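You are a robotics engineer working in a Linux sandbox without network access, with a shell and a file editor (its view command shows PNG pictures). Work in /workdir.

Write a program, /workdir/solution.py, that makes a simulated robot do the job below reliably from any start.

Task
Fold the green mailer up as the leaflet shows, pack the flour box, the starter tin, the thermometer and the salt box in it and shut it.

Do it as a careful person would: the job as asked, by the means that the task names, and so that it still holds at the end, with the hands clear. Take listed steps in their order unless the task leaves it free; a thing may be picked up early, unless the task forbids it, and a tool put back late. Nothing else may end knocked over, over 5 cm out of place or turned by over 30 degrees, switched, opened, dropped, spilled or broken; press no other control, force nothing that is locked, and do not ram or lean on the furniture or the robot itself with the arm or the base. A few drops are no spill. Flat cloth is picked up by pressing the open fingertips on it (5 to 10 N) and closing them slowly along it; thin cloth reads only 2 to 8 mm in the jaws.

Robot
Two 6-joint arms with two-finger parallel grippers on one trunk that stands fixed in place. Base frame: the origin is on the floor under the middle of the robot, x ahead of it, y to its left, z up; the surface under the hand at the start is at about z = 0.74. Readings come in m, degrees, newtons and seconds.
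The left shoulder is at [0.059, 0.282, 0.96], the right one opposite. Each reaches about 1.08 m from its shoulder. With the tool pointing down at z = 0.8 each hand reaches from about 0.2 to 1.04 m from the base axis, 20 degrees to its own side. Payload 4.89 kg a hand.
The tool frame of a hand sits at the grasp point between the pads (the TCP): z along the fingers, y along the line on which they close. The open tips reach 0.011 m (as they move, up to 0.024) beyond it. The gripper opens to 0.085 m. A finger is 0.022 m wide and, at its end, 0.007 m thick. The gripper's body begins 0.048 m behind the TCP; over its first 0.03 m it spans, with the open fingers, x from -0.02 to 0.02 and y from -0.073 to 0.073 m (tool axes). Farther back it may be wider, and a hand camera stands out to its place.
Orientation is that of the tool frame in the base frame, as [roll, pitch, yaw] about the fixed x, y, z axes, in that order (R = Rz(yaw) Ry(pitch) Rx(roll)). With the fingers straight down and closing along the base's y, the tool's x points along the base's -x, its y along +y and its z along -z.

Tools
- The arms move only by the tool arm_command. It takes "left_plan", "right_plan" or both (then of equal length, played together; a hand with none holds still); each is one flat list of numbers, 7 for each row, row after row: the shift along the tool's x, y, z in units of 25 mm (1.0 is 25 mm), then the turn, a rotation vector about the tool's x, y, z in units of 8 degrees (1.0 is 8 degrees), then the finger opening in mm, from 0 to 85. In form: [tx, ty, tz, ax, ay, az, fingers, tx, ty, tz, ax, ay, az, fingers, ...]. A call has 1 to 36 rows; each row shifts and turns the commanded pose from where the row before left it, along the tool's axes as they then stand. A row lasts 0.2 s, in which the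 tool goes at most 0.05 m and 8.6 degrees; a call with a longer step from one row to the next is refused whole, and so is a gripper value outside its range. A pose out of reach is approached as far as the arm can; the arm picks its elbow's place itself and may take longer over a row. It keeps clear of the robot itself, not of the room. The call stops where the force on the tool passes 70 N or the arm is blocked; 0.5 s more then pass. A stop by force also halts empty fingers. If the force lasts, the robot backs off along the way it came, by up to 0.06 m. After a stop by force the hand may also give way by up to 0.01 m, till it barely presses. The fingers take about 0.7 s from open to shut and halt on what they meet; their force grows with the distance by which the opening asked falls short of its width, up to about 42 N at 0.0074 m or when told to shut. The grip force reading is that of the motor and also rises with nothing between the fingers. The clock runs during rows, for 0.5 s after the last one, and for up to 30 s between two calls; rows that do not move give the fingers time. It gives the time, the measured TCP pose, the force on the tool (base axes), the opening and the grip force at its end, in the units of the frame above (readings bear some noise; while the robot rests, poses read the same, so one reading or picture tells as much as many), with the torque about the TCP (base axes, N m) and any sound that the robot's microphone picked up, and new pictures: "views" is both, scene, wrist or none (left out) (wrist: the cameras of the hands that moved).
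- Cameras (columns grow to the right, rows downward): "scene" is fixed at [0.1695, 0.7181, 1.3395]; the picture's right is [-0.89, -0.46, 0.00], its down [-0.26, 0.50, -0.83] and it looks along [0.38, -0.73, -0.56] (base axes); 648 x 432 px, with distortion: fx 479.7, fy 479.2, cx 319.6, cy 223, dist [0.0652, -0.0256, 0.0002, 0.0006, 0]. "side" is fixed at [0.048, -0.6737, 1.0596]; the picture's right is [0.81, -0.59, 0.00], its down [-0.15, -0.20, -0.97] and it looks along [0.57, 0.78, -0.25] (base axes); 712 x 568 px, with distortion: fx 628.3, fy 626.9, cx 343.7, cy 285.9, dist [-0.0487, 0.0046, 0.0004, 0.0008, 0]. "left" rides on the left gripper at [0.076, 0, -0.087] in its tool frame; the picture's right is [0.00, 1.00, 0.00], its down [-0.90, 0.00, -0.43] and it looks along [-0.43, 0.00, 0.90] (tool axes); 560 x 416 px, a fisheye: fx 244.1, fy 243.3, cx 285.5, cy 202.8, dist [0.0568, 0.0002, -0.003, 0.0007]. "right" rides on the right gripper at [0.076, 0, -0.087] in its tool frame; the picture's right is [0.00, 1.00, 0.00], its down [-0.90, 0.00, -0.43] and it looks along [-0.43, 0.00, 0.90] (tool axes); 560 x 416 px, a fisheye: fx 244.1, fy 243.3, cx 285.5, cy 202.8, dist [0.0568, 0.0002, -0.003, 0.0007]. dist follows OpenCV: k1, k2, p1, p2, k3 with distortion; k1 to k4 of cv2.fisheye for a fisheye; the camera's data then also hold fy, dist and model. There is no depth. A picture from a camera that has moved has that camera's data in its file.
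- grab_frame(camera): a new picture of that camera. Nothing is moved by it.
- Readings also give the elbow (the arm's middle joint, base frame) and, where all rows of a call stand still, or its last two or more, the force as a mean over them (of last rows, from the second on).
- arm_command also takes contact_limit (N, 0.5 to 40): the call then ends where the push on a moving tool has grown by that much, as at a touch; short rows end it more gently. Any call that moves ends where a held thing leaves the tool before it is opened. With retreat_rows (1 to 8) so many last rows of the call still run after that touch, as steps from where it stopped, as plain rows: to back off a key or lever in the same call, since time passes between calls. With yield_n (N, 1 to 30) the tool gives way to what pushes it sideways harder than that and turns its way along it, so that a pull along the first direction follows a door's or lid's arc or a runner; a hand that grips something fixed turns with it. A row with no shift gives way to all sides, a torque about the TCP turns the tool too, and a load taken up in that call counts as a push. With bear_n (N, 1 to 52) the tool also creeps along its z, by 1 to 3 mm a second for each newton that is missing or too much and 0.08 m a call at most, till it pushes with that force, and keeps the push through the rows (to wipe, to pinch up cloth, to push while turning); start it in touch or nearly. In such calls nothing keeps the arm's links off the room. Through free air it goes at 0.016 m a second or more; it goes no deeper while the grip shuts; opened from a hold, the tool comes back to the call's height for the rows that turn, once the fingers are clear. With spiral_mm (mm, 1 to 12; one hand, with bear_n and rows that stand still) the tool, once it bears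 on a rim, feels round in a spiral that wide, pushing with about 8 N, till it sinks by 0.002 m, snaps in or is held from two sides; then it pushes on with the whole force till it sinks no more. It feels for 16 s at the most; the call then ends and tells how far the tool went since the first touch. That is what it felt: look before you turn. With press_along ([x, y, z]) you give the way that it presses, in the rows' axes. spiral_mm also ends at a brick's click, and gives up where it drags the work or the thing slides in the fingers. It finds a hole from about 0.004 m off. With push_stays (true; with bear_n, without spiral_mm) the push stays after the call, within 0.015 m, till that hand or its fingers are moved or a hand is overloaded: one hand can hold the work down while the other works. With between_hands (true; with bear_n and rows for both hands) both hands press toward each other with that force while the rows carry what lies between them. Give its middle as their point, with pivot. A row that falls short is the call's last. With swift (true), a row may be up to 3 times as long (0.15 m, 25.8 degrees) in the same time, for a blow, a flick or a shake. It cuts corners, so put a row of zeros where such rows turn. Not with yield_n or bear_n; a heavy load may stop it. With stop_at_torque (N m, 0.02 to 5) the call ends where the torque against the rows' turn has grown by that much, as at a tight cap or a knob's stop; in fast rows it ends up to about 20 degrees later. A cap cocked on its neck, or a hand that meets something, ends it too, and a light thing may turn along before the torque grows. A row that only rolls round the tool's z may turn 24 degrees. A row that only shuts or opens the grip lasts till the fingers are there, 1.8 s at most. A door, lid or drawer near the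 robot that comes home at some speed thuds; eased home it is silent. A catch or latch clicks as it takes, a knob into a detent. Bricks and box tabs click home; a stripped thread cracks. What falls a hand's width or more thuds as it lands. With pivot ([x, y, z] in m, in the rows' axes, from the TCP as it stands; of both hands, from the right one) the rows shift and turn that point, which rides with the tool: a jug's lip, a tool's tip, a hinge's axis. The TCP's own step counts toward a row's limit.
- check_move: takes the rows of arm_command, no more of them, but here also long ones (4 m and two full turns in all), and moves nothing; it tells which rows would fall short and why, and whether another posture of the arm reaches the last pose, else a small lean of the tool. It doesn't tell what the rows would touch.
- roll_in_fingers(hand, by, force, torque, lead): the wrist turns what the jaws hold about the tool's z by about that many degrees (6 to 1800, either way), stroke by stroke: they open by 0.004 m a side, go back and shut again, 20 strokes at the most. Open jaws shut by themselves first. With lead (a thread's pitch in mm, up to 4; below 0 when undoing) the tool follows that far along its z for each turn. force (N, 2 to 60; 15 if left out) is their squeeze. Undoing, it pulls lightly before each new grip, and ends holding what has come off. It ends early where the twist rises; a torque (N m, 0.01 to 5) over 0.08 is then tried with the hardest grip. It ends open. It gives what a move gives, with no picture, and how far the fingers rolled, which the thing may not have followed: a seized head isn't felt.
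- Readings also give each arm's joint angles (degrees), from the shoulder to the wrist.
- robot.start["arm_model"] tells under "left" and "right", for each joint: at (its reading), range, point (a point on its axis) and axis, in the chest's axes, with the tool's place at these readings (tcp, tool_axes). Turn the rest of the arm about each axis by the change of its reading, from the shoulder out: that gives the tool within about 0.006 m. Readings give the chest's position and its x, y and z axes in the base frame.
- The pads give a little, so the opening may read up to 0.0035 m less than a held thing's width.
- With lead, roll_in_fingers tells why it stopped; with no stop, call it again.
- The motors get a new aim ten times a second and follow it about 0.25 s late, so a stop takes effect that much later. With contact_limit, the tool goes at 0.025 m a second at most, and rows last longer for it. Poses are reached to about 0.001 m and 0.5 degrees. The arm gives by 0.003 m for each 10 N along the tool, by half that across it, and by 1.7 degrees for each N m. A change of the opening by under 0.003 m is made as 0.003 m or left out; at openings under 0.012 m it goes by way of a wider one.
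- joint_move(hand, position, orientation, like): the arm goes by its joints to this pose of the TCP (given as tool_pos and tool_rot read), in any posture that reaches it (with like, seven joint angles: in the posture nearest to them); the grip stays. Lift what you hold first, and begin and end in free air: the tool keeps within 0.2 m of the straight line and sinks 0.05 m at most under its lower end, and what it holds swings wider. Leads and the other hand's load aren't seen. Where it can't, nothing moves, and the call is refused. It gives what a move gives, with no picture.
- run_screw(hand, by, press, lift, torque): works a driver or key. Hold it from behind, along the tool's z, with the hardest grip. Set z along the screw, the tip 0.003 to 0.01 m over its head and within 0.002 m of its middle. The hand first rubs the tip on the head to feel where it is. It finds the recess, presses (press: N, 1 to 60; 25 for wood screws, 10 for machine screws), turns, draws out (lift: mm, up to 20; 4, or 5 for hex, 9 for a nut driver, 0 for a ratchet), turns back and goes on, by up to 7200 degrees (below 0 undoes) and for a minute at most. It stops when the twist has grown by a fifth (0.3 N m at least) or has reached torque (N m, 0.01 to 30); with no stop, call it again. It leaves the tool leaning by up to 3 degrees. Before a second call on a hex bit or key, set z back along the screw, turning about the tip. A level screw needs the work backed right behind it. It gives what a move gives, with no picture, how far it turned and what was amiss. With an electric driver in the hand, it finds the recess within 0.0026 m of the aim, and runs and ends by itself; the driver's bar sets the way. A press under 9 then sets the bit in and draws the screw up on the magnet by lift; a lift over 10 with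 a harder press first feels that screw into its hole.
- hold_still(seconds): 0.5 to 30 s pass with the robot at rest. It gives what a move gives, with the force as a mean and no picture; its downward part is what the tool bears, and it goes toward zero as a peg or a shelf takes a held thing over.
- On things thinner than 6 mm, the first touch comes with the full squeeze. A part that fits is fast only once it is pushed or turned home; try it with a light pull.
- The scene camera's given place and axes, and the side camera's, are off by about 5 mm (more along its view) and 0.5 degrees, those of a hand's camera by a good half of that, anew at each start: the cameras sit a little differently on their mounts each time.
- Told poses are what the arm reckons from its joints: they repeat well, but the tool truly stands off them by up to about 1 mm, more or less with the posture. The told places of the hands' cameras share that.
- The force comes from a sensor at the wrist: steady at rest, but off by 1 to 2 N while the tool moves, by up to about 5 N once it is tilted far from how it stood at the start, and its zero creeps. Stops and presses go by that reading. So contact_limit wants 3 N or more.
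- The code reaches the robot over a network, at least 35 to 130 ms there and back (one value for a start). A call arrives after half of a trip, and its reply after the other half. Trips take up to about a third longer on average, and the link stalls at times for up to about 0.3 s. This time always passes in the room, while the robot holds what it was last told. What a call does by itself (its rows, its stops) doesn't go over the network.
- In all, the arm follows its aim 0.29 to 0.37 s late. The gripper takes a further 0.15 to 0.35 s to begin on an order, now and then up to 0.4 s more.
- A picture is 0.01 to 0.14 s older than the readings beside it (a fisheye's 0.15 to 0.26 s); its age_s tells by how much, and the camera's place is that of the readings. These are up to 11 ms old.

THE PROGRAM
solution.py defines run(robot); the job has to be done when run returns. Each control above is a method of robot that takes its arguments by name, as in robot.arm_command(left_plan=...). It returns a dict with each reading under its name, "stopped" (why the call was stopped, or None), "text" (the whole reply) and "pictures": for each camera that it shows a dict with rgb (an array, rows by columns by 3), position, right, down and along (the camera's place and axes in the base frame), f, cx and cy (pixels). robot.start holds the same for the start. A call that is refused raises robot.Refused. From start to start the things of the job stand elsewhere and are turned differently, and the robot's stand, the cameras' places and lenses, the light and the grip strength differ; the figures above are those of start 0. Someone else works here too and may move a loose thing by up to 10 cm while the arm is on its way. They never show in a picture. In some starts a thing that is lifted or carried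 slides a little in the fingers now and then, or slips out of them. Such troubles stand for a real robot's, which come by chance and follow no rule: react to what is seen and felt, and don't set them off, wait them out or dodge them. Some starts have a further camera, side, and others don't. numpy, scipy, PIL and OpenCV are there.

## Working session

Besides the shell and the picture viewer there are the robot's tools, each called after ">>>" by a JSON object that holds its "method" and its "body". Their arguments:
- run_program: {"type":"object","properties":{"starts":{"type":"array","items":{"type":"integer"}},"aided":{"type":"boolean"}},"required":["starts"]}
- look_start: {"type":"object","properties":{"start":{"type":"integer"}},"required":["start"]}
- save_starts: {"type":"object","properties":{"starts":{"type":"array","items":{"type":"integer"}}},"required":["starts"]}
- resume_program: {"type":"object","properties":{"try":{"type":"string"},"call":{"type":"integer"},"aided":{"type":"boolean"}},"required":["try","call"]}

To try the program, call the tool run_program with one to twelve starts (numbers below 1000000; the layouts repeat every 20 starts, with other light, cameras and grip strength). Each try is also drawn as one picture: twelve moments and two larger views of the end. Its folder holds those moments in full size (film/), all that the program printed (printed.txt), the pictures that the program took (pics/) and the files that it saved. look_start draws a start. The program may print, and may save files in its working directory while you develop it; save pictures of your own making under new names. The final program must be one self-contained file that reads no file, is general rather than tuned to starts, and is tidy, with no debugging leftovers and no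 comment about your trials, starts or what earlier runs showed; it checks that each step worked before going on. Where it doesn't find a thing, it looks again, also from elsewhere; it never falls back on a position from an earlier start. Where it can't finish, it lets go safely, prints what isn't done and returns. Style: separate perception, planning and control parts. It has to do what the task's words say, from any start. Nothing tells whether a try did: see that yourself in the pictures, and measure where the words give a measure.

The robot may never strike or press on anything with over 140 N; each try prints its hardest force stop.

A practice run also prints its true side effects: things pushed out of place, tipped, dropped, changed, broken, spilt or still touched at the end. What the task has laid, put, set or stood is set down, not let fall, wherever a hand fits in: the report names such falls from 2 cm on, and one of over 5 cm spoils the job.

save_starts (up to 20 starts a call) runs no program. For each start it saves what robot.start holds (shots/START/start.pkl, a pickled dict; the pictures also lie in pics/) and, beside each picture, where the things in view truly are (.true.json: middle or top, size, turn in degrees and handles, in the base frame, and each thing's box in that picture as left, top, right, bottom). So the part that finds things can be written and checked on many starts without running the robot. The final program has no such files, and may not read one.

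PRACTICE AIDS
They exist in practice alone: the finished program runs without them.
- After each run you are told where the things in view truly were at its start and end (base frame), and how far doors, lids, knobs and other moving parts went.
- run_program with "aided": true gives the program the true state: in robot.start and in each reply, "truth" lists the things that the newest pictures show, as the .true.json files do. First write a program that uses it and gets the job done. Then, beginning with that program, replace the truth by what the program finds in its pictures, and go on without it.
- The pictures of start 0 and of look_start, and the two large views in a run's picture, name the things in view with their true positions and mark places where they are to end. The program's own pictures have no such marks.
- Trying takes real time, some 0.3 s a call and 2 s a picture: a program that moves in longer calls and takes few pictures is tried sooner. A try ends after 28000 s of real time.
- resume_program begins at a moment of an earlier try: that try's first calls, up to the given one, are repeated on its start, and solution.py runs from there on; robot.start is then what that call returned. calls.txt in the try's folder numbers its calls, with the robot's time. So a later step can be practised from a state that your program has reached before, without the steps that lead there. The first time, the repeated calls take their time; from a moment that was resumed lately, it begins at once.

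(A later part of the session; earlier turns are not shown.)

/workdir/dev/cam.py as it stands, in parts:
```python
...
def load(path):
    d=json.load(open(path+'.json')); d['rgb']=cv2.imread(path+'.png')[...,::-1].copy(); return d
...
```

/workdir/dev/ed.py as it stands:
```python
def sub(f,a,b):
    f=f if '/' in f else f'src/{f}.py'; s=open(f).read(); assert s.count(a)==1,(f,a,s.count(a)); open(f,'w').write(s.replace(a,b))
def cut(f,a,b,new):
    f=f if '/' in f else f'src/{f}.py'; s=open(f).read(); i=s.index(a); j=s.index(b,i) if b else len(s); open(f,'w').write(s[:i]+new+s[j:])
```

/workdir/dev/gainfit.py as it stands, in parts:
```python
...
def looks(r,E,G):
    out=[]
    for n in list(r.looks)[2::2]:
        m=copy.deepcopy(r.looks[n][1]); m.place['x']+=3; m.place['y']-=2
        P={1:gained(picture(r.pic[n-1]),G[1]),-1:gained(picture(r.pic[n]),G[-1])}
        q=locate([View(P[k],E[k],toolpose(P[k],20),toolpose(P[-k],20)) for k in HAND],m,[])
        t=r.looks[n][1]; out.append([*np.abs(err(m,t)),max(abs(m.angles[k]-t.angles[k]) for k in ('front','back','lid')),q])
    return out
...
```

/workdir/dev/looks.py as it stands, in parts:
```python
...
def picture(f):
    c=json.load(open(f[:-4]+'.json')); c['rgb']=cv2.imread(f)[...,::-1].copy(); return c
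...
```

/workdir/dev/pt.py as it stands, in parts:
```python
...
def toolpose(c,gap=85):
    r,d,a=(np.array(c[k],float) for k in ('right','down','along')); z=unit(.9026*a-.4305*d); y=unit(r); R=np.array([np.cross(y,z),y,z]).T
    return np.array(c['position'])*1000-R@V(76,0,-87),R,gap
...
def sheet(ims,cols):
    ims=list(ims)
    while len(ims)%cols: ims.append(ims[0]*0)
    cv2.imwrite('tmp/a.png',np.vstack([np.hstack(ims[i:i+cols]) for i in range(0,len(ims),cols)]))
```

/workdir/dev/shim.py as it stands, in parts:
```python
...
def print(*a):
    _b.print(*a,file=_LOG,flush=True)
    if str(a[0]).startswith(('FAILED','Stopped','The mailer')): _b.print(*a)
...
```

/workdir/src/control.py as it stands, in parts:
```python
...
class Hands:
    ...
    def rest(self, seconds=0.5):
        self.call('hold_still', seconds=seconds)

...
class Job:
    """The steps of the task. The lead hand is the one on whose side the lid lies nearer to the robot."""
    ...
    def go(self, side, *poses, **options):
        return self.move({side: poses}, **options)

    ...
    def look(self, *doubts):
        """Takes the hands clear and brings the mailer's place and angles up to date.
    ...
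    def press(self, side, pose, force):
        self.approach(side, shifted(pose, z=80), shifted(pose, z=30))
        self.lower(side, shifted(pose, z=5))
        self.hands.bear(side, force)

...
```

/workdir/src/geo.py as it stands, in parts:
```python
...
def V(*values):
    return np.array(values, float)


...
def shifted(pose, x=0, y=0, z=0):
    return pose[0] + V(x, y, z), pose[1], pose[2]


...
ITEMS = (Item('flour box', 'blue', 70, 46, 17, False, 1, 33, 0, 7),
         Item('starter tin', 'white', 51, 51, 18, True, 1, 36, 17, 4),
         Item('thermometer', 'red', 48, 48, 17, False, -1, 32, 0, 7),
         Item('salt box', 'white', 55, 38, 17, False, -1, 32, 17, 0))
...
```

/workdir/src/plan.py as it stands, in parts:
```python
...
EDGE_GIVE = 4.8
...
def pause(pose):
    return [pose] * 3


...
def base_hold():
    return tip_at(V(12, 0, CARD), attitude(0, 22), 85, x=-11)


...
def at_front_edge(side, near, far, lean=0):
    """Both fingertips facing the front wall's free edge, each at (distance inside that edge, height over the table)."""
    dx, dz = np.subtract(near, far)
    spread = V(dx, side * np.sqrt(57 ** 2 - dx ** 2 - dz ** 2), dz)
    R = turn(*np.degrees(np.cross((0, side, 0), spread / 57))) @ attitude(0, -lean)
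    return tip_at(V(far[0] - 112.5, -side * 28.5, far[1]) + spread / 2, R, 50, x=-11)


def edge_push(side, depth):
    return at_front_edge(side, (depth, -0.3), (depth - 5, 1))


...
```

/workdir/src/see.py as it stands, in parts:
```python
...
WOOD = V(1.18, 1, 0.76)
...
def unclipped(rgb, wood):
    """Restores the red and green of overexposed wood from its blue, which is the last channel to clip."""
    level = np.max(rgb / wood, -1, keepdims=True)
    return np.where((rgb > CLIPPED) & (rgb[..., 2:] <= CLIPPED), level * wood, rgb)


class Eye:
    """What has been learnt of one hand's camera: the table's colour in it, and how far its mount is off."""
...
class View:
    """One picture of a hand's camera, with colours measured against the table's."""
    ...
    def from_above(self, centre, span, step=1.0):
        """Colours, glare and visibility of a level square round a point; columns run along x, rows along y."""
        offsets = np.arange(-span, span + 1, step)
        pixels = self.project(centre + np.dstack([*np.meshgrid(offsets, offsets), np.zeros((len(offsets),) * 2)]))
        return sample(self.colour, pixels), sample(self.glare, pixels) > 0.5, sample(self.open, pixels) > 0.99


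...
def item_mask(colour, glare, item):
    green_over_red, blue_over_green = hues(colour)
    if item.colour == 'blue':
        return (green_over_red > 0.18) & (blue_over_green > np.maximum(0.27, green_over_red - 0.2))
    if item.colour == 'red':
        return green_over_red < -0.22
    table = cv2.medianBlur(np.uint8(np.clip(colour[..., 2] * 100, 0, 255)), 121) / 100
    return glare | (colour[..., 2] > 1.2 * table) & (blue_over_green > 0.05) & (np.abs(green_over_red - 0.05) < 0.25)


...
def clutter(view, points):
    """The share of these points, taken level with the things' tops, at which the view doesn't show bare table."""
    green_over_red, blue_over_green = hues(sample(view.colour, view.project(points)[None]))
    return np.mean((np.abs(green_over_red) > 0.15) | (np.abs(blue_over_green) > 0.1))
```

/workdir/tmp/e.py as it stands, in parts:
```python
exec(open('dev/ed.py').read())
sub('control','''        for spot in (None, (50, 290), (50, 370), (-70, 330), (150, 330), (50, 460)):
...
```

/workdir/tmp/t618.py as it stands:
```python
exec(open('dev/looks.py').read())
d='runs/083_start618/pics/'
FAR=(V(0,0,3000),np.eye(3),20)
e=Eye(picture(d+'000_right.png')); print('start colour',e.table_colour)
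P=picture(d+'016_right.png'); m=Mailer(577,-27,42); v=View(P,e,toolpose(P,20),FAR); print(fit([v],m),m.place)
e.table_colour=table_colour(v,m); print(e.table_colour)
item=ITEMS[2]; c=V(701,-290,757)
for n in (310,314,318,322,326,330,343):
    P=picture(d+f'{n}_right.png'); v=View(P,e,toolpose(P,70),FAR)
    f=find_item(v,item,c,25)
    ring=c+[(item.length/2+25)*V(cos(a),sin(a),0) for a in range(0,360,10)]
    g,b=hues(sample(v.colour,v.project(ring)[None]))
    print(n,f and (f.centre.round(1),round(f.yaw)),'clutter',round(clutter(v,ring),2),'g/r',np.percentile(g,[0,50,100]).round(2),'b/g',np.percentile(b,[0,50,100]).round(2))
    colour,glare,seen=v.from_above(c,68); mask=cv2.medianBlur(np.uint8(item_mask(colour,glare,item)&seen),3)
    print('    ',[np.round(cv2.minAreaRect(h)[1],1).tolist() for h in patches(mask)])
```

View /workdir/tmp/a.png

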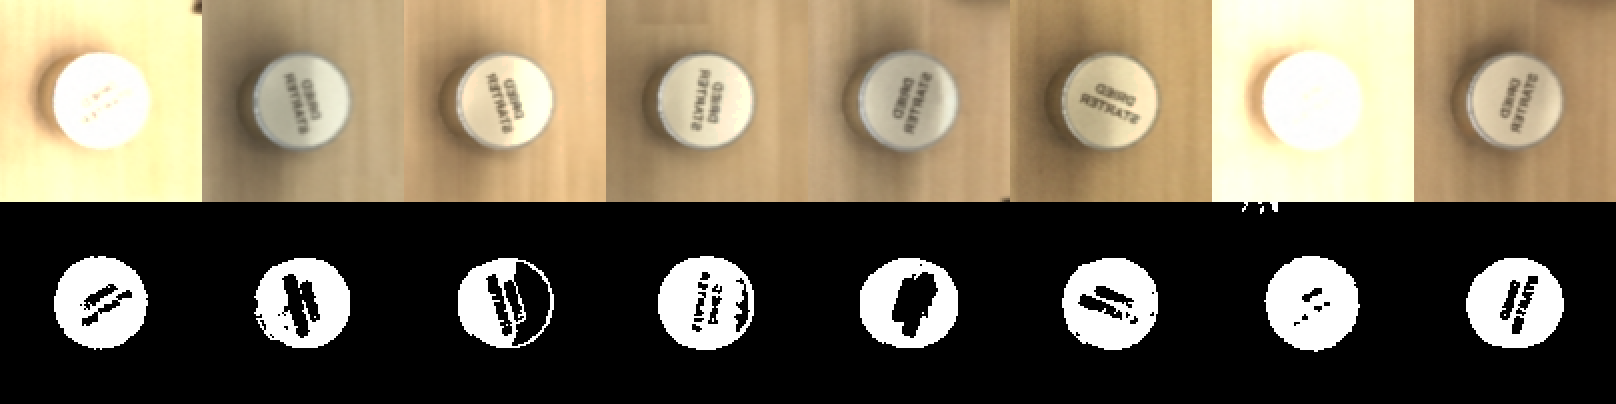

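```bash
cd /workdir && cp src/see.py old/see_083.py && python3 - <<'E'
exec(open('dev/ed.py').read())
sub('see','''    return np.mean((np.abs(green_over_red) > 0.15) | (np.abs(blue_over_green) > 0.1))''',
'''    return np.mean((np.abs(green_over_red) > 0.15) | (blue_over_green > 0.1) | (blue_over_green < -0.3))''')
sub('see','''    """The share of these points, taken level with the things' tops, at which the view doesn't show bare table."""''',
'''    """The share of these points, taken level with the things' tops, at which the view doesn't show bare table.

    Wood that is shaded from the light's sheen looks a good deal yellower than usual.
    """''')
sub('see','''    table = cv2.medianBlur(np.uint8(np.clip(colour[..., 2] * 100, 0, 255)), 121) / 100
    return glare | (colour[..., 2] > 1.2 * table) & (blue_over_green > 0.05) & (np.abs(green_over_red - 0.05) < 0.25)''',
'''    blue = colour[..., 2]
    table = cv2.medianBlur(np.uint8(np.clip(blue * 100, 0, 255)), 121) / 100
    pale = (blue > 1.2 * table) & (blue_over_green > 0.05) & (np.abs(green_over_red - 0.05) < 0.25)
    return pale | glare | (blue > 1.45 * np.maximum(table, 0.9))''')
E
cat > dev/sweep.py <<'E'
# close and far looks of all whole runs at other exposures and sheens: sweep.py PART N
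import os; exec(open('dev/looks.py').read()); import pickle
from collections import Counter
FAR=(V(0,0,3000),np.eye(3),20); rng=np.random.default_rng(0)
CODE={}
for tag,f in (('old','old/see_083.py'),('new','src/see.py')):
    CODE[tag]=g={}; exec(open('src/geo.py').read()+open(f).read(),g)
D=[d for i in range(2) for d in pickle.load(open(f'tmp/marg{i}.pkl','rb')) if d['mis']<15]
seen=set(); S=[]
for d in D:
    key=(d['f'][5:17],d['item'],d['h']>80)
    if key not in seen and d['tc'][1]<235: seen.add(key); S.append(d)
C=Counter(); ER={}; miss=[]
for d in S[int(sys.argv[1])::int(sys.argv[2])]:
    item=next(i for i in ITEMS if i.name==d['item']); P0=picture(d['f'])
    for level in (0,*rng.uniform(150,205,1),*rng.uniform(205,260,3),*rng.uniform(260,300,1)):
        g=level/d['tc'][0] if level else 1
        P=dict(P0,rgb=np.uint8(np.clip(np.clip(P0['rgb']*g,0,255)+rng.normal(0,1.5,P0['rgb'].shape),0,255).round())) if level else P0
        for tag,c in CODE.items():
            e=Eye.__new__(Eye); e.error=np.zeros(6); e.table_colour=c['unclipped'](np.minimum(d['tc']*g,255),WOOD)
            v=c['View'](P,e,toolpose(P,item.width+22),FAR); f=c['find_item'](v,item,d['c'],8)
            k=item.name,tag,'as is' if not level else '<205' if level<205 else '<260' if level<260 else '<300'
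            C[k+('n',)]+=1; C[k+('ok',)]+=f is not None
            if f: ER.setdefault(k,[]).append(np.linalg.norm(f.centre[:2]-d['c'][:2]))
            elif tag=='new': miss.append((d['f'],item.name,round(level)))
pickle.dump((C,ER,miss),open(f'tmp/sw{sys.argv[1]}.pkl','wb'))
E
cat > dev/sweepsum.py <<'E'
import pickle,numpy as np
R=[pickle.load(open(f'tmp/sw{i}.pkl','rb')) for i in range(2)]; C=R[0][0]+R[1][0]
for name in ('flour box','starter tin','thermometer','salt box'):
    for tag in ('old','new'):
        print(f'{name:12}{tag}','  '.join(f"{l} {C[name,tag,l,'ok']}/{C[name,tag,l,'n']} e{max(R[0][1].get((name,tag,l),[0])+R[1][1].get((name,tag,l),[0])):.1f}" for l in ('as is','<205','<260','<300')))
print((R[0][2]+R[1][2])[:20])
E
time (for i in 0 1; do OMP_NUM_THREADS=1 python3 dev/sweep.py $i 2 & done; wait); python3 dev/sweepsum.py; python3 tmp/t618.py | grep clutter | cut -c1-80
```

```text
flour box   old as is 148/148 e0.7  <205 148/148 e0.4  <260 444/444 e0.6  <300 148/148 e0.7
flour box   new as is 148/148 e0.7  <205 148/148 e0.4  <260 444/444 e0.6  <300 148/148 e0.7
starter tin old as is 148/148 e1.1  <205 148/148 e1.1  <260 444/444 e1.6  <300 140/148 e1.5
starter tin new as is 148/148 e1.1  <205 148/148 e1.1  <260 444/444 e1.4  <300 141/148 e2.8
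thermometer old as is 149/150 e0.3  <205 149/150 e0.4  <260 447/450 e0.7  <300 149/150 e1.9
thermometer new as is 150/150 e0.3  <205 150/150 e0.4  <260 450/450 e0.7  <300 150/150 e1.9
salt box    old as is 146/146 e0.5  <205 146/146 e0.6  <260 438/438 e0.8  <300 146/146 e1.1
salt box    new as is 146/146 e0.5  <205 146/146 e0.6  <260 438/438 e0.6  <300 146/146 e1.1
[('runs/056_start116/pics/297_left.png', 'starter tin', 293), ('runs/067_start204/pics/286_left.png', 'starter tin', 292), ('runs/072_start412/pics/305_left.png', 'starter tin', 284), ('runs/082_start606/pics/309_left.png', 'starter tin', 297), ('runs/072_start412/pics/309_left.png', 'starter tin', 284), ('runs/068_start306/pics/291_left.png', 'starter tin', 291), ('runs/082_start606/pics/313_left.png', 'starter tin', 297)]
310 (array([ 701.9, -288.5,  740. ]), 23) clutter 0.0 g/r [-0.04 -0.03 -0.02] b/
314 (array([ 698.4, -288.4,  740. ]), 113) clutter 0.0 g/r [-0.04 -0.04 -0.03] b
318 (array([ 701.4, -288.9,  740. ]), 113) clutter 0.0 g/r [-0.06 -0.04 -0.02] b
322 (array([ 698.1, -287.7,  740. ]), 113) clutter 0.0 g/r [-0.04 -0.03 -0.02] b
326 (array([ 698.4, -288.3,  740. ]), 113) clutter 0.0 g/r [-0.05 -0.03 -0.03] b
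330 (array([ 701.4, -288.7,  740. ]), 113) clutter 0.0 g/r [-0.06 -0.04 -0.02] b
343 (array([ 701.4, -288.8,  740. ]), 113) clutter 0.0 g/r [-0.06 -0.04 -0.02] b
real	2m16.662s
user	4m9.337s
sys	0m16.911s
```

```bash
cd /workdir && cat > tmp/m4.py <<'E'
exec(open('dev/looks.py').read()); import pickle
FAR=(V(0,0,3000),np.eye(3),20); rng=np.random.default_rng(1)
A=sum((pickle.load(open(f'/workdir/tmp/marg{i}.pkl','rb')) for i in range(2)),[])
miss=sum((pickle.load(open(f'/workdir/tmp/sw{i}.pkl','rb'))[2] for i in range(2)),[]); ims=[]
for f,name,level in miss:
    d=next(d for d in A if d['f']==f and d['item']==name); item=ITEMS[1]; P0=picture(f); g=level/d['tc'][0]
    P=dict(P0,rgb=np.uint8(np.clip(np.clip(P0['rgb']*g,0,255)+rng.normal(0,1.5,P0['rgb'].shape),0,255).round()))
    e=Eye.__new__(Eye); e.error=np.zeros(6); e.table_colour=unclipped(np.minimum(d['tc']*g,255),WOOD); print(np.minimum(d['tc']*g,255))
    v=View(P,e,toolpose(P,item.width+22),FAR); colour,glare,_=v.from_above(d['c'],68); m=item_mask(colour,glare,item)
    a=np.uint8(np.clip(colour*e.table_colour,0,255))[18:119,18:119,::-1]; mm=np.uint8(m[18:119,18:119,None]*V(255,255,255))
    ims.append(cv2.resize(np.vstack([a,mm]),None,fx=2,fy=2,interpolation=cv2.INTER_NEAREST))
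sheet(ims,7)
E
python3 tmp/m4.py
```

```text
[255.   255.   204.66]
[255.   242.85 190.81]
[255.   252.44 191.19]
[255.   248.76 192.97]
[255.   252.44 191.19]
[255.   246.91 195.47]
[255.   248.76 192.97]
```

View /workdir/tmp/a.png

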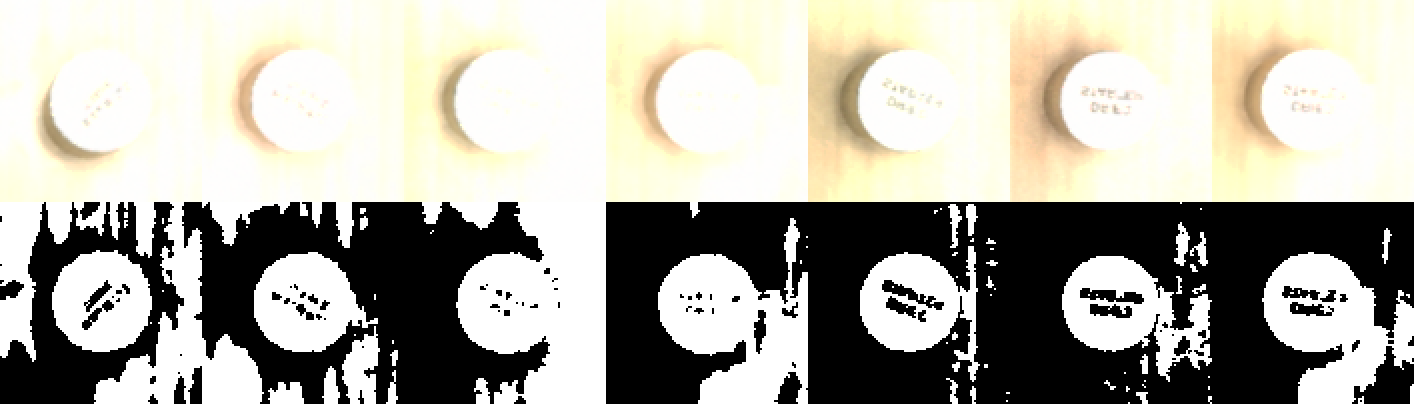

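```bash
cd /workdir; cat > tmp/x3.py <<'E'
VERBOSE=0
def build(self):
    rng=np.random.default_rng(1); side=-self.lead; res={}
    for i in range(21):
        tag,force,step=(('34/2',34,2),('29/2',29,2),('34/1',34,1))[i%3]
        try:
            self.press(self.lead, shifted(base_hold(),*rng.uniform(-2,2,2)), force)
            self.hands.rest(); held=self.force(self.lead)
            start = at_front_edge(side, (-7, 0), (-12, 1.3))
            self.go(side, shifted(start, -20, 20 * side, 70), *pause(shifted(start, z=8)))
            self.go(side, start, step=3); self.hands.rest(); unloaded=self.force(side)[0]
            self.go(side, edge_push(side, EDGE_GIVE), step=step)
            print('NOTE',tag,held,self.force(self.lead),round(unloaded-self.force(side)[0],1))
            self.go(side,start,shifted(start,-20,20*side,70)); ok='.'
        except Failed as e:
            print('NOTE',tag,held,e); ok='X'
        res[tag]=res.get(tag,'')+ok
        self.look()
    _b.print(res); raise SystemExit
Job.build=build
def run(robot):
    try: _run(Spy(robot))
    except SystemExit: pass
    except Exception: print('FAILED',_tb.format_exc()[-900:])
E
./mk dev tmp/x3.py
```

```text
(no output)
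```

>>> {"method": "run_program", "body": {"starts": [610,612,316,215,404], "aided": true}}

```text
start 610: the program ran to its end; ended at 587 s after 362 calls; force stops 1, the hardest at 70 N; side effects: none; picture: runs/084_start610/film.png
truly, at the start (base frame, m): green mailer middle [0.537, -0.067, 0.741], turned -98.0 degrees; flour box middle [0.8, 0.175, 0.748], turned 128.0 degrees; green mailer inside top [0.541, -0.068, 0.743], turned -98.0 degrees; starter tin middle [0.605, 0.344, 0.749], turned -12.0 degrees; thermometer middle [0.689, -0.289, 0.748], turned -23.0 degrees; salt box middle [0.823, -0.267, 0.748], turned -43.0 degrees; letter o block middle [0.672, -0.465, 0.753], turned -170.0 degrees; green mailer left inner wall middle [0.562, 0.117, 0.741], turned to 0.0 degrees (shut 90.0, open 0.0); green mailer left wall top middle [0.558, 0.086, 0.741], turned to 0.0 degrees (shut 90.0, open 0.0); green mailer left outer wall middle [0.553, 0.054, 0.741], turned to -0.0 degrees (shut 90.0, open 0.0); letter h block middle [0.602, -0.475, 0.753], turned -87.0 degrees; green mailer left front ear middle [0.471, 0.056, 0.741], turned to -0.0 degrees (shut 90.0, open 0.0); green mailer right lid wing middle [0.686, -0.192, 0.741], turned to 0.0 degrees (shut 90.0, open 0.0); green mailer left back ear middle [0.633, 0.034, 0.741], turned to 0.0 degrees (shut 90.0, open 0.0); letter s block middle [0.537, -0.47, 0.753], turned -82.0 degrees; green mailer right back ear middle [0.602, -0.191, 0.741], turned to 0.0 degrees (shut 90.0, open 0.0)
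truly, at the end (base frame, m): green mailer middle [0.559, -0.065, 0.742], turned -102.0 degrees; flour box middle [0.8, 0.175, 0.748], turned 128.0 degrees; green mailer inside top [0.563, -0.066, 0.743], turned -102.0 degrees; starter tin middle [0.605, 0.344, 0.749], turned -12.0 degrees; thermometer middle [0.689, -0.289, 0.748], turned -23.0 degrees; salt box middle [0.823, -0.267, 0.748], turned -43.0 degrees; green mailer right inner wall middle [0.52, -0.248, 0.742], turned to -0.1 degrees (shut 90.0, open 0.0); green mailer right wall top middle [0.527, -0.217, 0.742], turned to -0.1 degrees (shut 90.0, open 0.0); green mailer left inner wall middle [0.597, 0.118, 0.742], turned to -0.0 degrees (shut 90.0, open 0.0); green mailer right outer wall middle [0.534, -0.185, 0.742], turned to 0.1 degrees (shut 90.0, open 0.0); green mailer left wall top middle [0.59, 0.087, 0.742], turned to -0.0 degrees (shut 90.0, open 0.0); green mailer right back ear middle [0.615, -0.193, 0.742], turned to 0.1 degrees (shut 90.0, open 0.0); green mailer left outer wall middle [0.584, 0.055, 0.742], turned to 0.1 degrees (shut 90.0, open 0.0); green mailer left back ear middle [0.662, 0.029, 0.742], turned to 0.3 degrees (shut 90.0, open 0.0); green mailer right front ear middle [0.455, -0.16, 0.742], turned to 0.2 degrees (shut 90.0, open 0.0); green mailer left front ear middle [0.502, 0.063, 0.742], turned to 0.3 degrees (shut 90.0, open 0.0)
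truly, parts that move: green mailer left inner wall turns from 90 (shut) to 0 (open) degrees: 0 at the start, 0 to 0 on the way, -0 at the end; green mailer left wall top turns from 90 (shut) to 0 (open) degrees: 0 at the start, 0 to 0 on the way, -0 at the end; green mailer left outer wall turns from 90 (shut) to 0 (open) degrees: -0 at the start, -0 to 0.2 on the way, 0.1 at the end; green mailer left front ear turns from 90 (shut) to 0 (open) degrees: -0 at the start, -0 to 0.3 on the way, 0.3 at the end; green mailer right lid wing turns from 90 (shut) to 0 (open) degrees: 0 at the start, 0 to 0 on the way, -0 at the end; green mailer left back ear turns from 90 (shut) to 0 (open) degrees: 0 at the start, 0 to 0.4 on the way, 0.3 at the end; green mailer right back ear turns from 90 (shut) to 0 (open) degrees: 0 at the start, 0 to 0.1 on the way, 0.1 at the end; green mailer right inner wall turns from 90 (shut) to 0 (open) degrees: 0 at the start, -0.1 to 0 on the way, -0.1 at the end
{'34/2': '.......', '29/2': '.X.....', '34/1': '.......'}

start 612: the program ran to its end; ended at 564 s after 363 calls; force stops 0; side effects: none; picture: runs/084_start612/film.png
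truly, at the start (base frame, m): green mailer middle [0.458, 0.007, 0.741], turned -94.0 degrees; flour box middle [0.681, 0.211, 0.748], turned -172.0 degrees; green mailer inside top [0.462, 0.007, 0.743], turned -94.0 degrees; starter tin middle [0.499, 0.291, 0.749], turned 22.0 degrees; thermometer middle [0.448, -0.337, 0.748], turned -156.0 degrees; salt box middle [0.708, -0.146, 0.748], turned -160.0 degrees; warmer lid middle [0.687, 0.48, 0.755], turned -90.0 degrees; letter o block middle [0.572, -0.465, 0.753], turned -170.0 degrees; letter h block middle [0.502, -0.475, 0.753], turned -87.0 degrees; green mailer left lid wing middle [0.63, 0.098, 0.741], turned to 0.0 degrees (shut 90.0, open 0.0); rye starter jar middle [0.687, 0.59, 0.778], turned -90.0 degrees; green mailer left inner wall middle [0.472, 0.193, 0.741], turned to 0.0 degrees (shut 90.0, open 0.0); green mailer left back ear middle [0.548, 0.114, 0.741], turned to 0.0 degrees (shut 90.0, open 0.0); green mailer right lid wing middle [0.615, -0.108, 0.741], turned to 0.0 degrees (shut 90.0, open 0.0); letter s block middle [0.437, -0.47, 0.753], turned -82.0 degrees; top frame middle [0.542, 0.535, 0.744], turned -90.0 degrees
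truly, at the end (base frame, m): green mailer middle [0.477, 0.01, 0.742], turned -98.0 degrees; flour box middle [0.681, 0.211, 0.748], turned -172.0 degrees; green mailer inside top [0.481, 0.01, 0.743], turned -98.0 degrees; starter tin middle [0.499, 0.291, 0.749], turned 22.0 degrees; thermometer middle [0.448, -0.337, 0.748], turned -156.0 degrees; salt box middle [0.708, -0.146, 0.748], turned -160.0 degrees; green mailer right inner wall middle [0.452, -0.175, 0.742], turned to -0.1 degrees (shut 90.0, open 0.0); green mailer right wall top middle [0.456, -0.143, 0.742], turned to -0.1 degrees (shut 90.0, open 0.0); green mailer left inner wall middle [0.501, 0.195, 0.742], turned to -0.0 degrees (shut 90.0, open 0.0); green mailer right outer wall middle [0.46, -0.111, 0.742], turned to 0.2 degrees (shut 90.0, open 0.0); green mailer left wall top middle [0.497, 0.164, 0.742], turned to -0.0 degrees (shut 90.0, open 0.0); green mailer right back ear middle [0.542, -0.113, 0.742], turned to 0.1 degrees (shut 90.0, open 0.0); green mailer left outer wall middle [0.493, 0.132, 0.742], turned to 0.1 degrees (shut 90.0, open 0.0); green mailer left back ear middle [0.573, 0.112, 0.742], turned to 0.3 degrees (shut 90.0, open 0.0); green mailer right front ear middle [0.381, -0.091, 0.742], turned to 0.0 degrees (shut 90.0, open 0.0); green mailer left front ear middle [0.411, 0.134, 0.742], turned to 0.2 degrees (shut 90.0, open 0.0)
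truly, parts that move: green mailer left lid wing turns from 90 (shut) to 0 (open) degrees: 0 at the start, 0 to 0.1 on the way, 0.1 at the end; green mailer left inner wall turns from 90 (shut) to 0 (open) degrees: 0 at the start, 0 to 0 on the way, -0 at the end; green mailer left back ear turns from 90 (shut) to 0 (open) degrees: 0 at the start, 0 to 0.3 on the way, 0.3 at the end; green mailer right lid wing turns from 90 (shut) to 0 (open) degrees: 0 at the start, 0 to 0 on the way, 0 at the end; green mailer right inner wall turns from 90 (shut) to 0 (open) degrees: 0 at the start, -0.1 to 0 on the way, -0.1 at the end; green mailer right wall top turns from 90 (shut) to 0 (open) degrees: 0 at the start, -0.1 to 0 on the way, -0.1 at the end; green mailer left wall top turns from 90 (shut) to 0 (open) degrees: 0 at the start, 0 to 0 on the way, -0 at the end; green mailer right outer wall turns from 90 (shut) to 0 (open) degrees: -0 at the start, -0 to 0.5 on the way, 0.2 at the end
{'34/2': '.......', '29/2': '.......', '34/1': '.......'}

start 316: the program ran to its end; ended at 592 s after 363 calls; force stops 0; side effects: none; picture: runs/084_start316/film.png
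truly, at the start (base frame, m): green mailer middle [0.692, -0.007, 0.741], turned -121.0 degrees; flour box middle [0.653, 0.217, 0.748], turned -10.0 degrees; green mailer inside top [0.696, -0.009, 0.743], turned -121.0 degrees; starter tin middle [0.57, 0.33, 0.749], turned 137.0 degrees; thermometer middle [0.606, -0.296, 0.748], turned 50.0 degrees; salt box middle [0.783, -0.337, 0.748], turned -45.0 degrees; green mailer right inner wall middle [0.597, -0.167, 0.741], turned to 0.0 degrees (shut 90.0, open 0.0); green mailer right wall top middle [0.614, -0.14, 0.741], turned to 0.0 degrees (shut 90.0, open 0.0); green mailer right back ear middle [0.705, -0.146, 0.741], turned to 0.0 degrees (shut 90.0, open 0.0); green mailer right outer wall middle [0.63, -0.112, 0.741], turned to -0.0 degrees (shut 90.0, open 0.0); letter s block middle [0.587, -0.52, 0.753], turned -82.0 degrees; green mailer right lid wing middle [0.782, -0.179, 0.741], turned to 0.0 degrees (shut 90.0, open 0.0); letter h block middle [0.652, -0.525, 0.753], turned -87.0 degrees; post cap middle [0.567, 0.404, 0.746], turned -90.0 degrees; letter o block middle [0.722, -0.515, 0.753], turned -170.0 degrees; green mailer right front ear middle [0.564, -0.063, 0.741], turned to -0.0 degrees (shut 90.0, open 0.0)
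truly, at the end (base frame, m): green mailer middle [0.71, -0.01, 0.741], turned -124.0 degrees; flour box middle [0.653, 0.217, 0.748], turned -10.0 degrees; green mailer inside top [0.713, -0.012, 0.743], turned -124.0 degrees; starter tin middle [0.57, 0.33, 0.749], turned 137.0 degrees; thermometer middle [0.606, -0.296, 0.748], turned 50.0 degrees; salt box middle [0.783, -0.337, 0.748], turned -45.0 degrees; green mailer right inner wall middle [0.606, -0.165, 0.742], turned to -0.0 degrees (shut 90.0, open 0.0); green mailer right wall top middle [0.623, -0.138, 0.742], turned to -0.1 degrees (shut 90.0, open 0.0); green mailer right outer wall middle [0.641, -0.111, 0.742], turned to 0.4 degrees (shut 90.0, open 0.0); green mailer right back ear middle [0.714, -0.15, 0.742], turned to 0.1 degrees (shut 90.0, open 0.0); green mailer left inner wall middle [0.814, 0.145, 0.742], turned to -0.0 degrees (shut 90.0, open 0.0); green mailer left wall top middle [0.796, 0.119, 0.742], turned to -0.0 degrees (shut 90.0, open 0.0); green mailer left front ear middle [0.706, 0.13, 0.742], turned to 0.2 degrees (shut 90.0, open 0.0); green mailer left outer wall middle [0.778, 0.092, 0.742], turned to 0.1 degrees (shut 90.0, open 0.0); green mailer right front ear middle [0.579, -0.058, 0.742], turned to 0.0 degrees (shut 90.0, open 0.0); green mailer right lid wing middle [0.789, -0.188, 0.742], turned to 0.0 degrees (shut 90.0, open 0.0)
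truly, parts that move: green mailer right inner wall turns from 90 (shut) to 0 (open) degrees: 0 at the start, 0 to 0 on the way, -0 at the end; green mailer right wall top turns from 90 (shut) to 0 (open) degrees: 0 at the start, -0.1 to 0 on the way, -0.1 at the end; green mailer right back ear turns from 90 (shut) to 0 (open) degrees: 0 at the start, 0 to 0.1 on the way, 0.1 at the end; green mailer right outer wall turns from 90 (shut) to 0 (open) degrees: -0 at the start, -0 to 0.6 on the way, 0.4 at the end; green mailer right lid wing turns from 90 (shut) to 0 (open) degrees: 0 at the start, 0 to 0 on the way, 0 at the end; green mailer right front ear turns from 90 (shut) to 0 (open) degrees: -0 at the start, -0 to -0 on the way, 0 at the end; green mailer left inner wall turns from 90 (shut) to 0 (open) degrees: 0 at the start, 0 to 0 on the way, -0 at the end; green mailer left wall top turns from 90 (shut) to 0 (open) degrees: 0 at the start, 0 to 0 on the way, -0 at the end
{'34/2': '.......', '29/2': '.......', '34/1': '.......'}

start 215: the program ran to its end; ended at 583 s after 363 calls; force stops 0; side effects: none; picture: runs/084_start215/film.png
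truly, at the start (base frame, m): green mailer middle [0.578, 0.039, 0.741], turned -119.0 degrees; flour box middle [0.715, 0.319, 0.748], turned -179.0 degrees; green mailer inside top [0.582, 0.037, 0.743], turned -119.0 degrees; starter tin middle [0.466, 0.387, 0.749], turned -177.0 degrees; thermometer middle [0.464, -0.288, 0.748], turned 98.0 degrees; salt box middle [0.623, -0.24, 0.748], turned 56.0 degrees; green mailer right wall top middle [0.504, -0.097, 0.741], turned to 0.0 degrees (shut 90.0, open 0.0); green mailer right inner wall middle [0.488, -0.125, 0.741], turned to 0.0 degrees (shut 90.0, open 0.0); green mailer right back ear middle [0.595, -0.1, 0.741], turned to 0.0 degrees (shut 90.0, open 0.0); green mailer right outer wall middle [0.519, -0.069, 0.741], turned to -0.0 degrees (shut 90.0, open 0.0); green mailer right lid wing middle [0.673, -0.131, 0.741], turned to 0.0 degrees (shut 90.0, open 0.0); green mailer right front ear middle [0.452, -0.022, 0.741], turned to -0.0 degrees (shut 90.0, open 0.0); green mailer back wall middle [0.651, -0.002, 0.741], turned to -0.0 degrees (shut 90.0, open 0.0); green mailer left inner wall middle [0.669, 0.202, 0.741], turned to 0.0 degrees (shut 90.0, open 0.0); warmer lid middle [0.737, 0.53, 0.755], turned -90.0 degrees; green mailer left wall top middle [0.653, 0.174, 0.741], turned to 0.0 degrees (shut 90.0, open 0.0)
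truly, at the end (base frame, m): green mailer middle [0.596, 0.038, 0.742], turned -122.0 degrees; flour box middle [0.715, 0.319, 0.748], turned -179.0 degrees; green mailer inside top [0.599, 0.036, 0.743], turned -122.0 degrees; starter tin middle [0.466, 0.387, 0.749], turned -177.0 degrees; thermometer middle [0.464, -0.288, 0.748], turned 98.0 degrees; salt box middle [0.623, -0.24, 0.748], turned 56.0 degrees; green mailer right inner wall middle [0.497, -0.12, 0.742], turned to -0.1 degrees (shut 90.0, open 0.0); green mailer right wall top middle [0.514, -0.093, 0.742], turned to -0.1 degrees (shut 90.0, open 0.0); green mailer right outer wall middle [0.531, -0.066, 0.742], turned to 0.1 degrees (shut 90.0, open 0.0); green mailer left inner wall middle [0.694, 0.197, 0.742], turned to -0.0 degrees (shut 90.0, open 0.0); green mailer right back ear middle [0.605, -0.101, 0.742], turned to 0.1 degrees (shut 90.0, open 0.0); green mailer left wall top middle [0.677, 0.17, 0.742], turned to -0.0 degrees (shut 90.0, open 0.0); green mailer left front ear middle [0.586, 0.178, 0.742], turned to 0.2 degrees (shut 90.0, open 0.0); green mailer left outer wall middle [0.66, 0.142, 0.742], turned to 0.1 degrees (shut 90.0, open 0.0); green mailer right front ear middle [0.466, -0.015, 0.742], turned to 0.5 degrees (shut 90.0, open 0.0); green mailer right lid wing middle [0.681, -0.137, 0.742], turned to 0.0 degrees (shut 90.0, open 0.0)
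truly, parts that move: green mailer right wall top turns from 90 (shut) to 0 (open) degrees: 0 at the start, -0.1 to 0 on the way, -0.1 at the end; green mailer right inner wall turns from 90 (shut) to 0 (open) degrees: 0 at the start, -0.1 to 0 on the way, -0.1 at the end; green mailer right back ear turns from 90 (shut) to 0 (open) degrees: 0 at the start, 0 to 0.1 on the way, 0.1 at the end; green mailer right outer wall turns from 90 (shut) to 0 (open) degrees: -0 at the start, -0 to 0.3 on the way, 0.1 at the end; green mailer right lid wing turns from 90 (shut) to 0 (open) degrees: 0 at the start, 0 to 0 on the way, 0 at the end; green mailer right front ear turns from 90 (shut) to 0 (open) degrees: -0 at the start, -0 to 0.7 on the way, 0.5 at the end; green mailer back wall turns from 90 (shut) to 0 (open) degrees: -0 at the start, -0 to 0.1 on the way, 0 at the end; green mailer left inner wall turns from 90 (shut) to 0 (open) degrees: 0 at the start, 0 to 0 on the way, -0 at the end
{'34/2': '.......', '29/2': '.......', '34/1': '.......'}

start 404: the program ran to its end; ended at 574 s after 361 calls; force stops 2, the hardest at 70 N; side effects: none; picture: runs/084_start404/film.png
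truly, at the start (base frame, m): green mailer middle [0.588, 0.01, 0.741], turned -72.0 degrees; flour box middle [0.642, 0.309, 0.748], turned -124.0 degrees; green mailer inside top [0.592, 0.012, 0.743], turned -72.0 degrees; starter tin middle [0.536, 0.394, 0.749], turned -150.0 degrees; thermometer middle [0.762, -0.197, 0.748], turned -154.0 degrees; salt box middle [0.623, -0.252, 0.748], turned -169.0 degrees; green mailer right front ear middle [0.545, -0.123, 0.741], turned to -0.0 degrees (shut 90.0, open 0.0); green mailer right wall top middle [0.636, -0.137, 0.741], turned to 0.0 degrees (shut 90.0, open 0.0); green mailer right outer wall middle [0.626, -0.106, 0.741], turned to -0.0 degrees (shut 90.0, open 0.0); green mailer right inner wall middle [0.646, -0.167, 0.741], turned to 0.0 degrees (shut 90.0, open 0.0); green mailer front wall middle [0.509, -0.015, 0.741], turned to 0.0 degrees (shut 90.0, open 0.0); green mailer left inner wall middle [0.531, 0.188, 0.741], turned to 0.0 degrees (shut 90.0, open 0.0); green mailer right back ear middle [0.701, -0.073, 0.741], turned to 0.0 degrees (shut 90.0, open 0.0); green mailer left wall top middle [0.541, 0.158, 0.741], turned to 0.0 degrees (shut 90.0, open 0.0); green mailer left outer wall middle [0.55, 0.127, 0.741], turned to -0.0 degrees (shut 90.0, open 0.0); green mailer left front ear middle [0.476, 0.093, 0.741], turned to -0.0 degrees (shut 90.0, open 0.0)
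truly, at the end (base frame, m): green mailer middle [0.618, 0.013, 0.742], turned -66.0 degrees; flour box middle [0.642, 0.309, 0.748], turned -124.0 degrees; green mailer inside top [0.622, 0.014, 0.743], turned -66.0 degrees; starter tin middle [0.536, 0.394, 0.749], turned -150.0 degrees; thermometer middle [0.762, -0.197, 0.748], turned -154.0 degrees; salt box middle [0.623, -0.252, 0.748], turned -169.0 degrees; green mailer left inner wall middle [0.543, 0.184, 0.742], turned to -0.2 degrees (shut 90.0, open 0.0); green mailer left wall top middle [0.556, 0.155, 0.742], turned to -0.2 degrees (shut 90.0, open 0.0); green mailer left outer wall middle [0.569, 0.125, 0.742], turned to 0.6 degrees (shut 90.0, open 0.0); green mailer right inner wall middle [0.693, -0.158, 0.742], turned to -0.0 degrees (shut 90.0, open 0.0); green mailer left back ear middle [0.647, 0.15, 0.742], turned to 0.1 degrees (shut 90.0, open 0.0); green mailer right wall top middle [0.68, -0.129, 0.742], turned to -0.0 degrees (shut 90.0, open 0.0); green mailer right front ear middle [0.589, -0.124, 0.742], turned to 0.2 degrees (shut 90.0, open 0.0); green mailer right outer wall middle [0.667, -0.1, 0.742], turned to 0.0 degrees (shut 90.0, open 0.0); green mailer left front ear middle [0.498, 0.084, 0.742], turned to 1.0 degrees (shut 90.0, open 0.0); green mailer left lid wing middle [0.728, 0.173, 0.742], turned to 0.3 degrees (shut 90.0, open 0.0)
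truly, parts that move: green mailer right front ear turns from 90 (shut) to 0 (open) degrees: -0 at the start, -0 to 0.2 on the way, 0.2 at the end; green mailer right wall top turns from 90 (shut) to 0 (open) degrees: 0 at the start, 0 to 0 on the way, -0 at the end; green mailer right outer wall turns from 90 (shut) to 0 (open) degrees: -0 at the start, -0 to 0.2 on the way, 0 at the end; green mailer right inner wall turns from 90 (shut) to 0 (open) degrees: 0 at the start, 0 to 0 on the way, -0 at the end; green mailer front wall turns from 90 (shut) to 0 (open) degrees: 0 at the start, 0 to 0.3 on the way, 0.1 at the end; green mailer left inner wall turns from 90 (shut) to 0 (open) degrees: 0 at the start, -0.2 to 0 on the way, -0.2 at the end; green mailer right back ear turns from 90 (shut) to 0 (open) degrees: 0 at the start, 0 to 0.3 on the way, 0.3 at the end; green mailer left wall top turns from 90 (shut) to 0 (open) degrees: 0 at the start, -0.2 to 0 on the way, -0.2 at the end
{'34/2': '..X....', '29/2': '.....X.', '34/1': '.......'}
```

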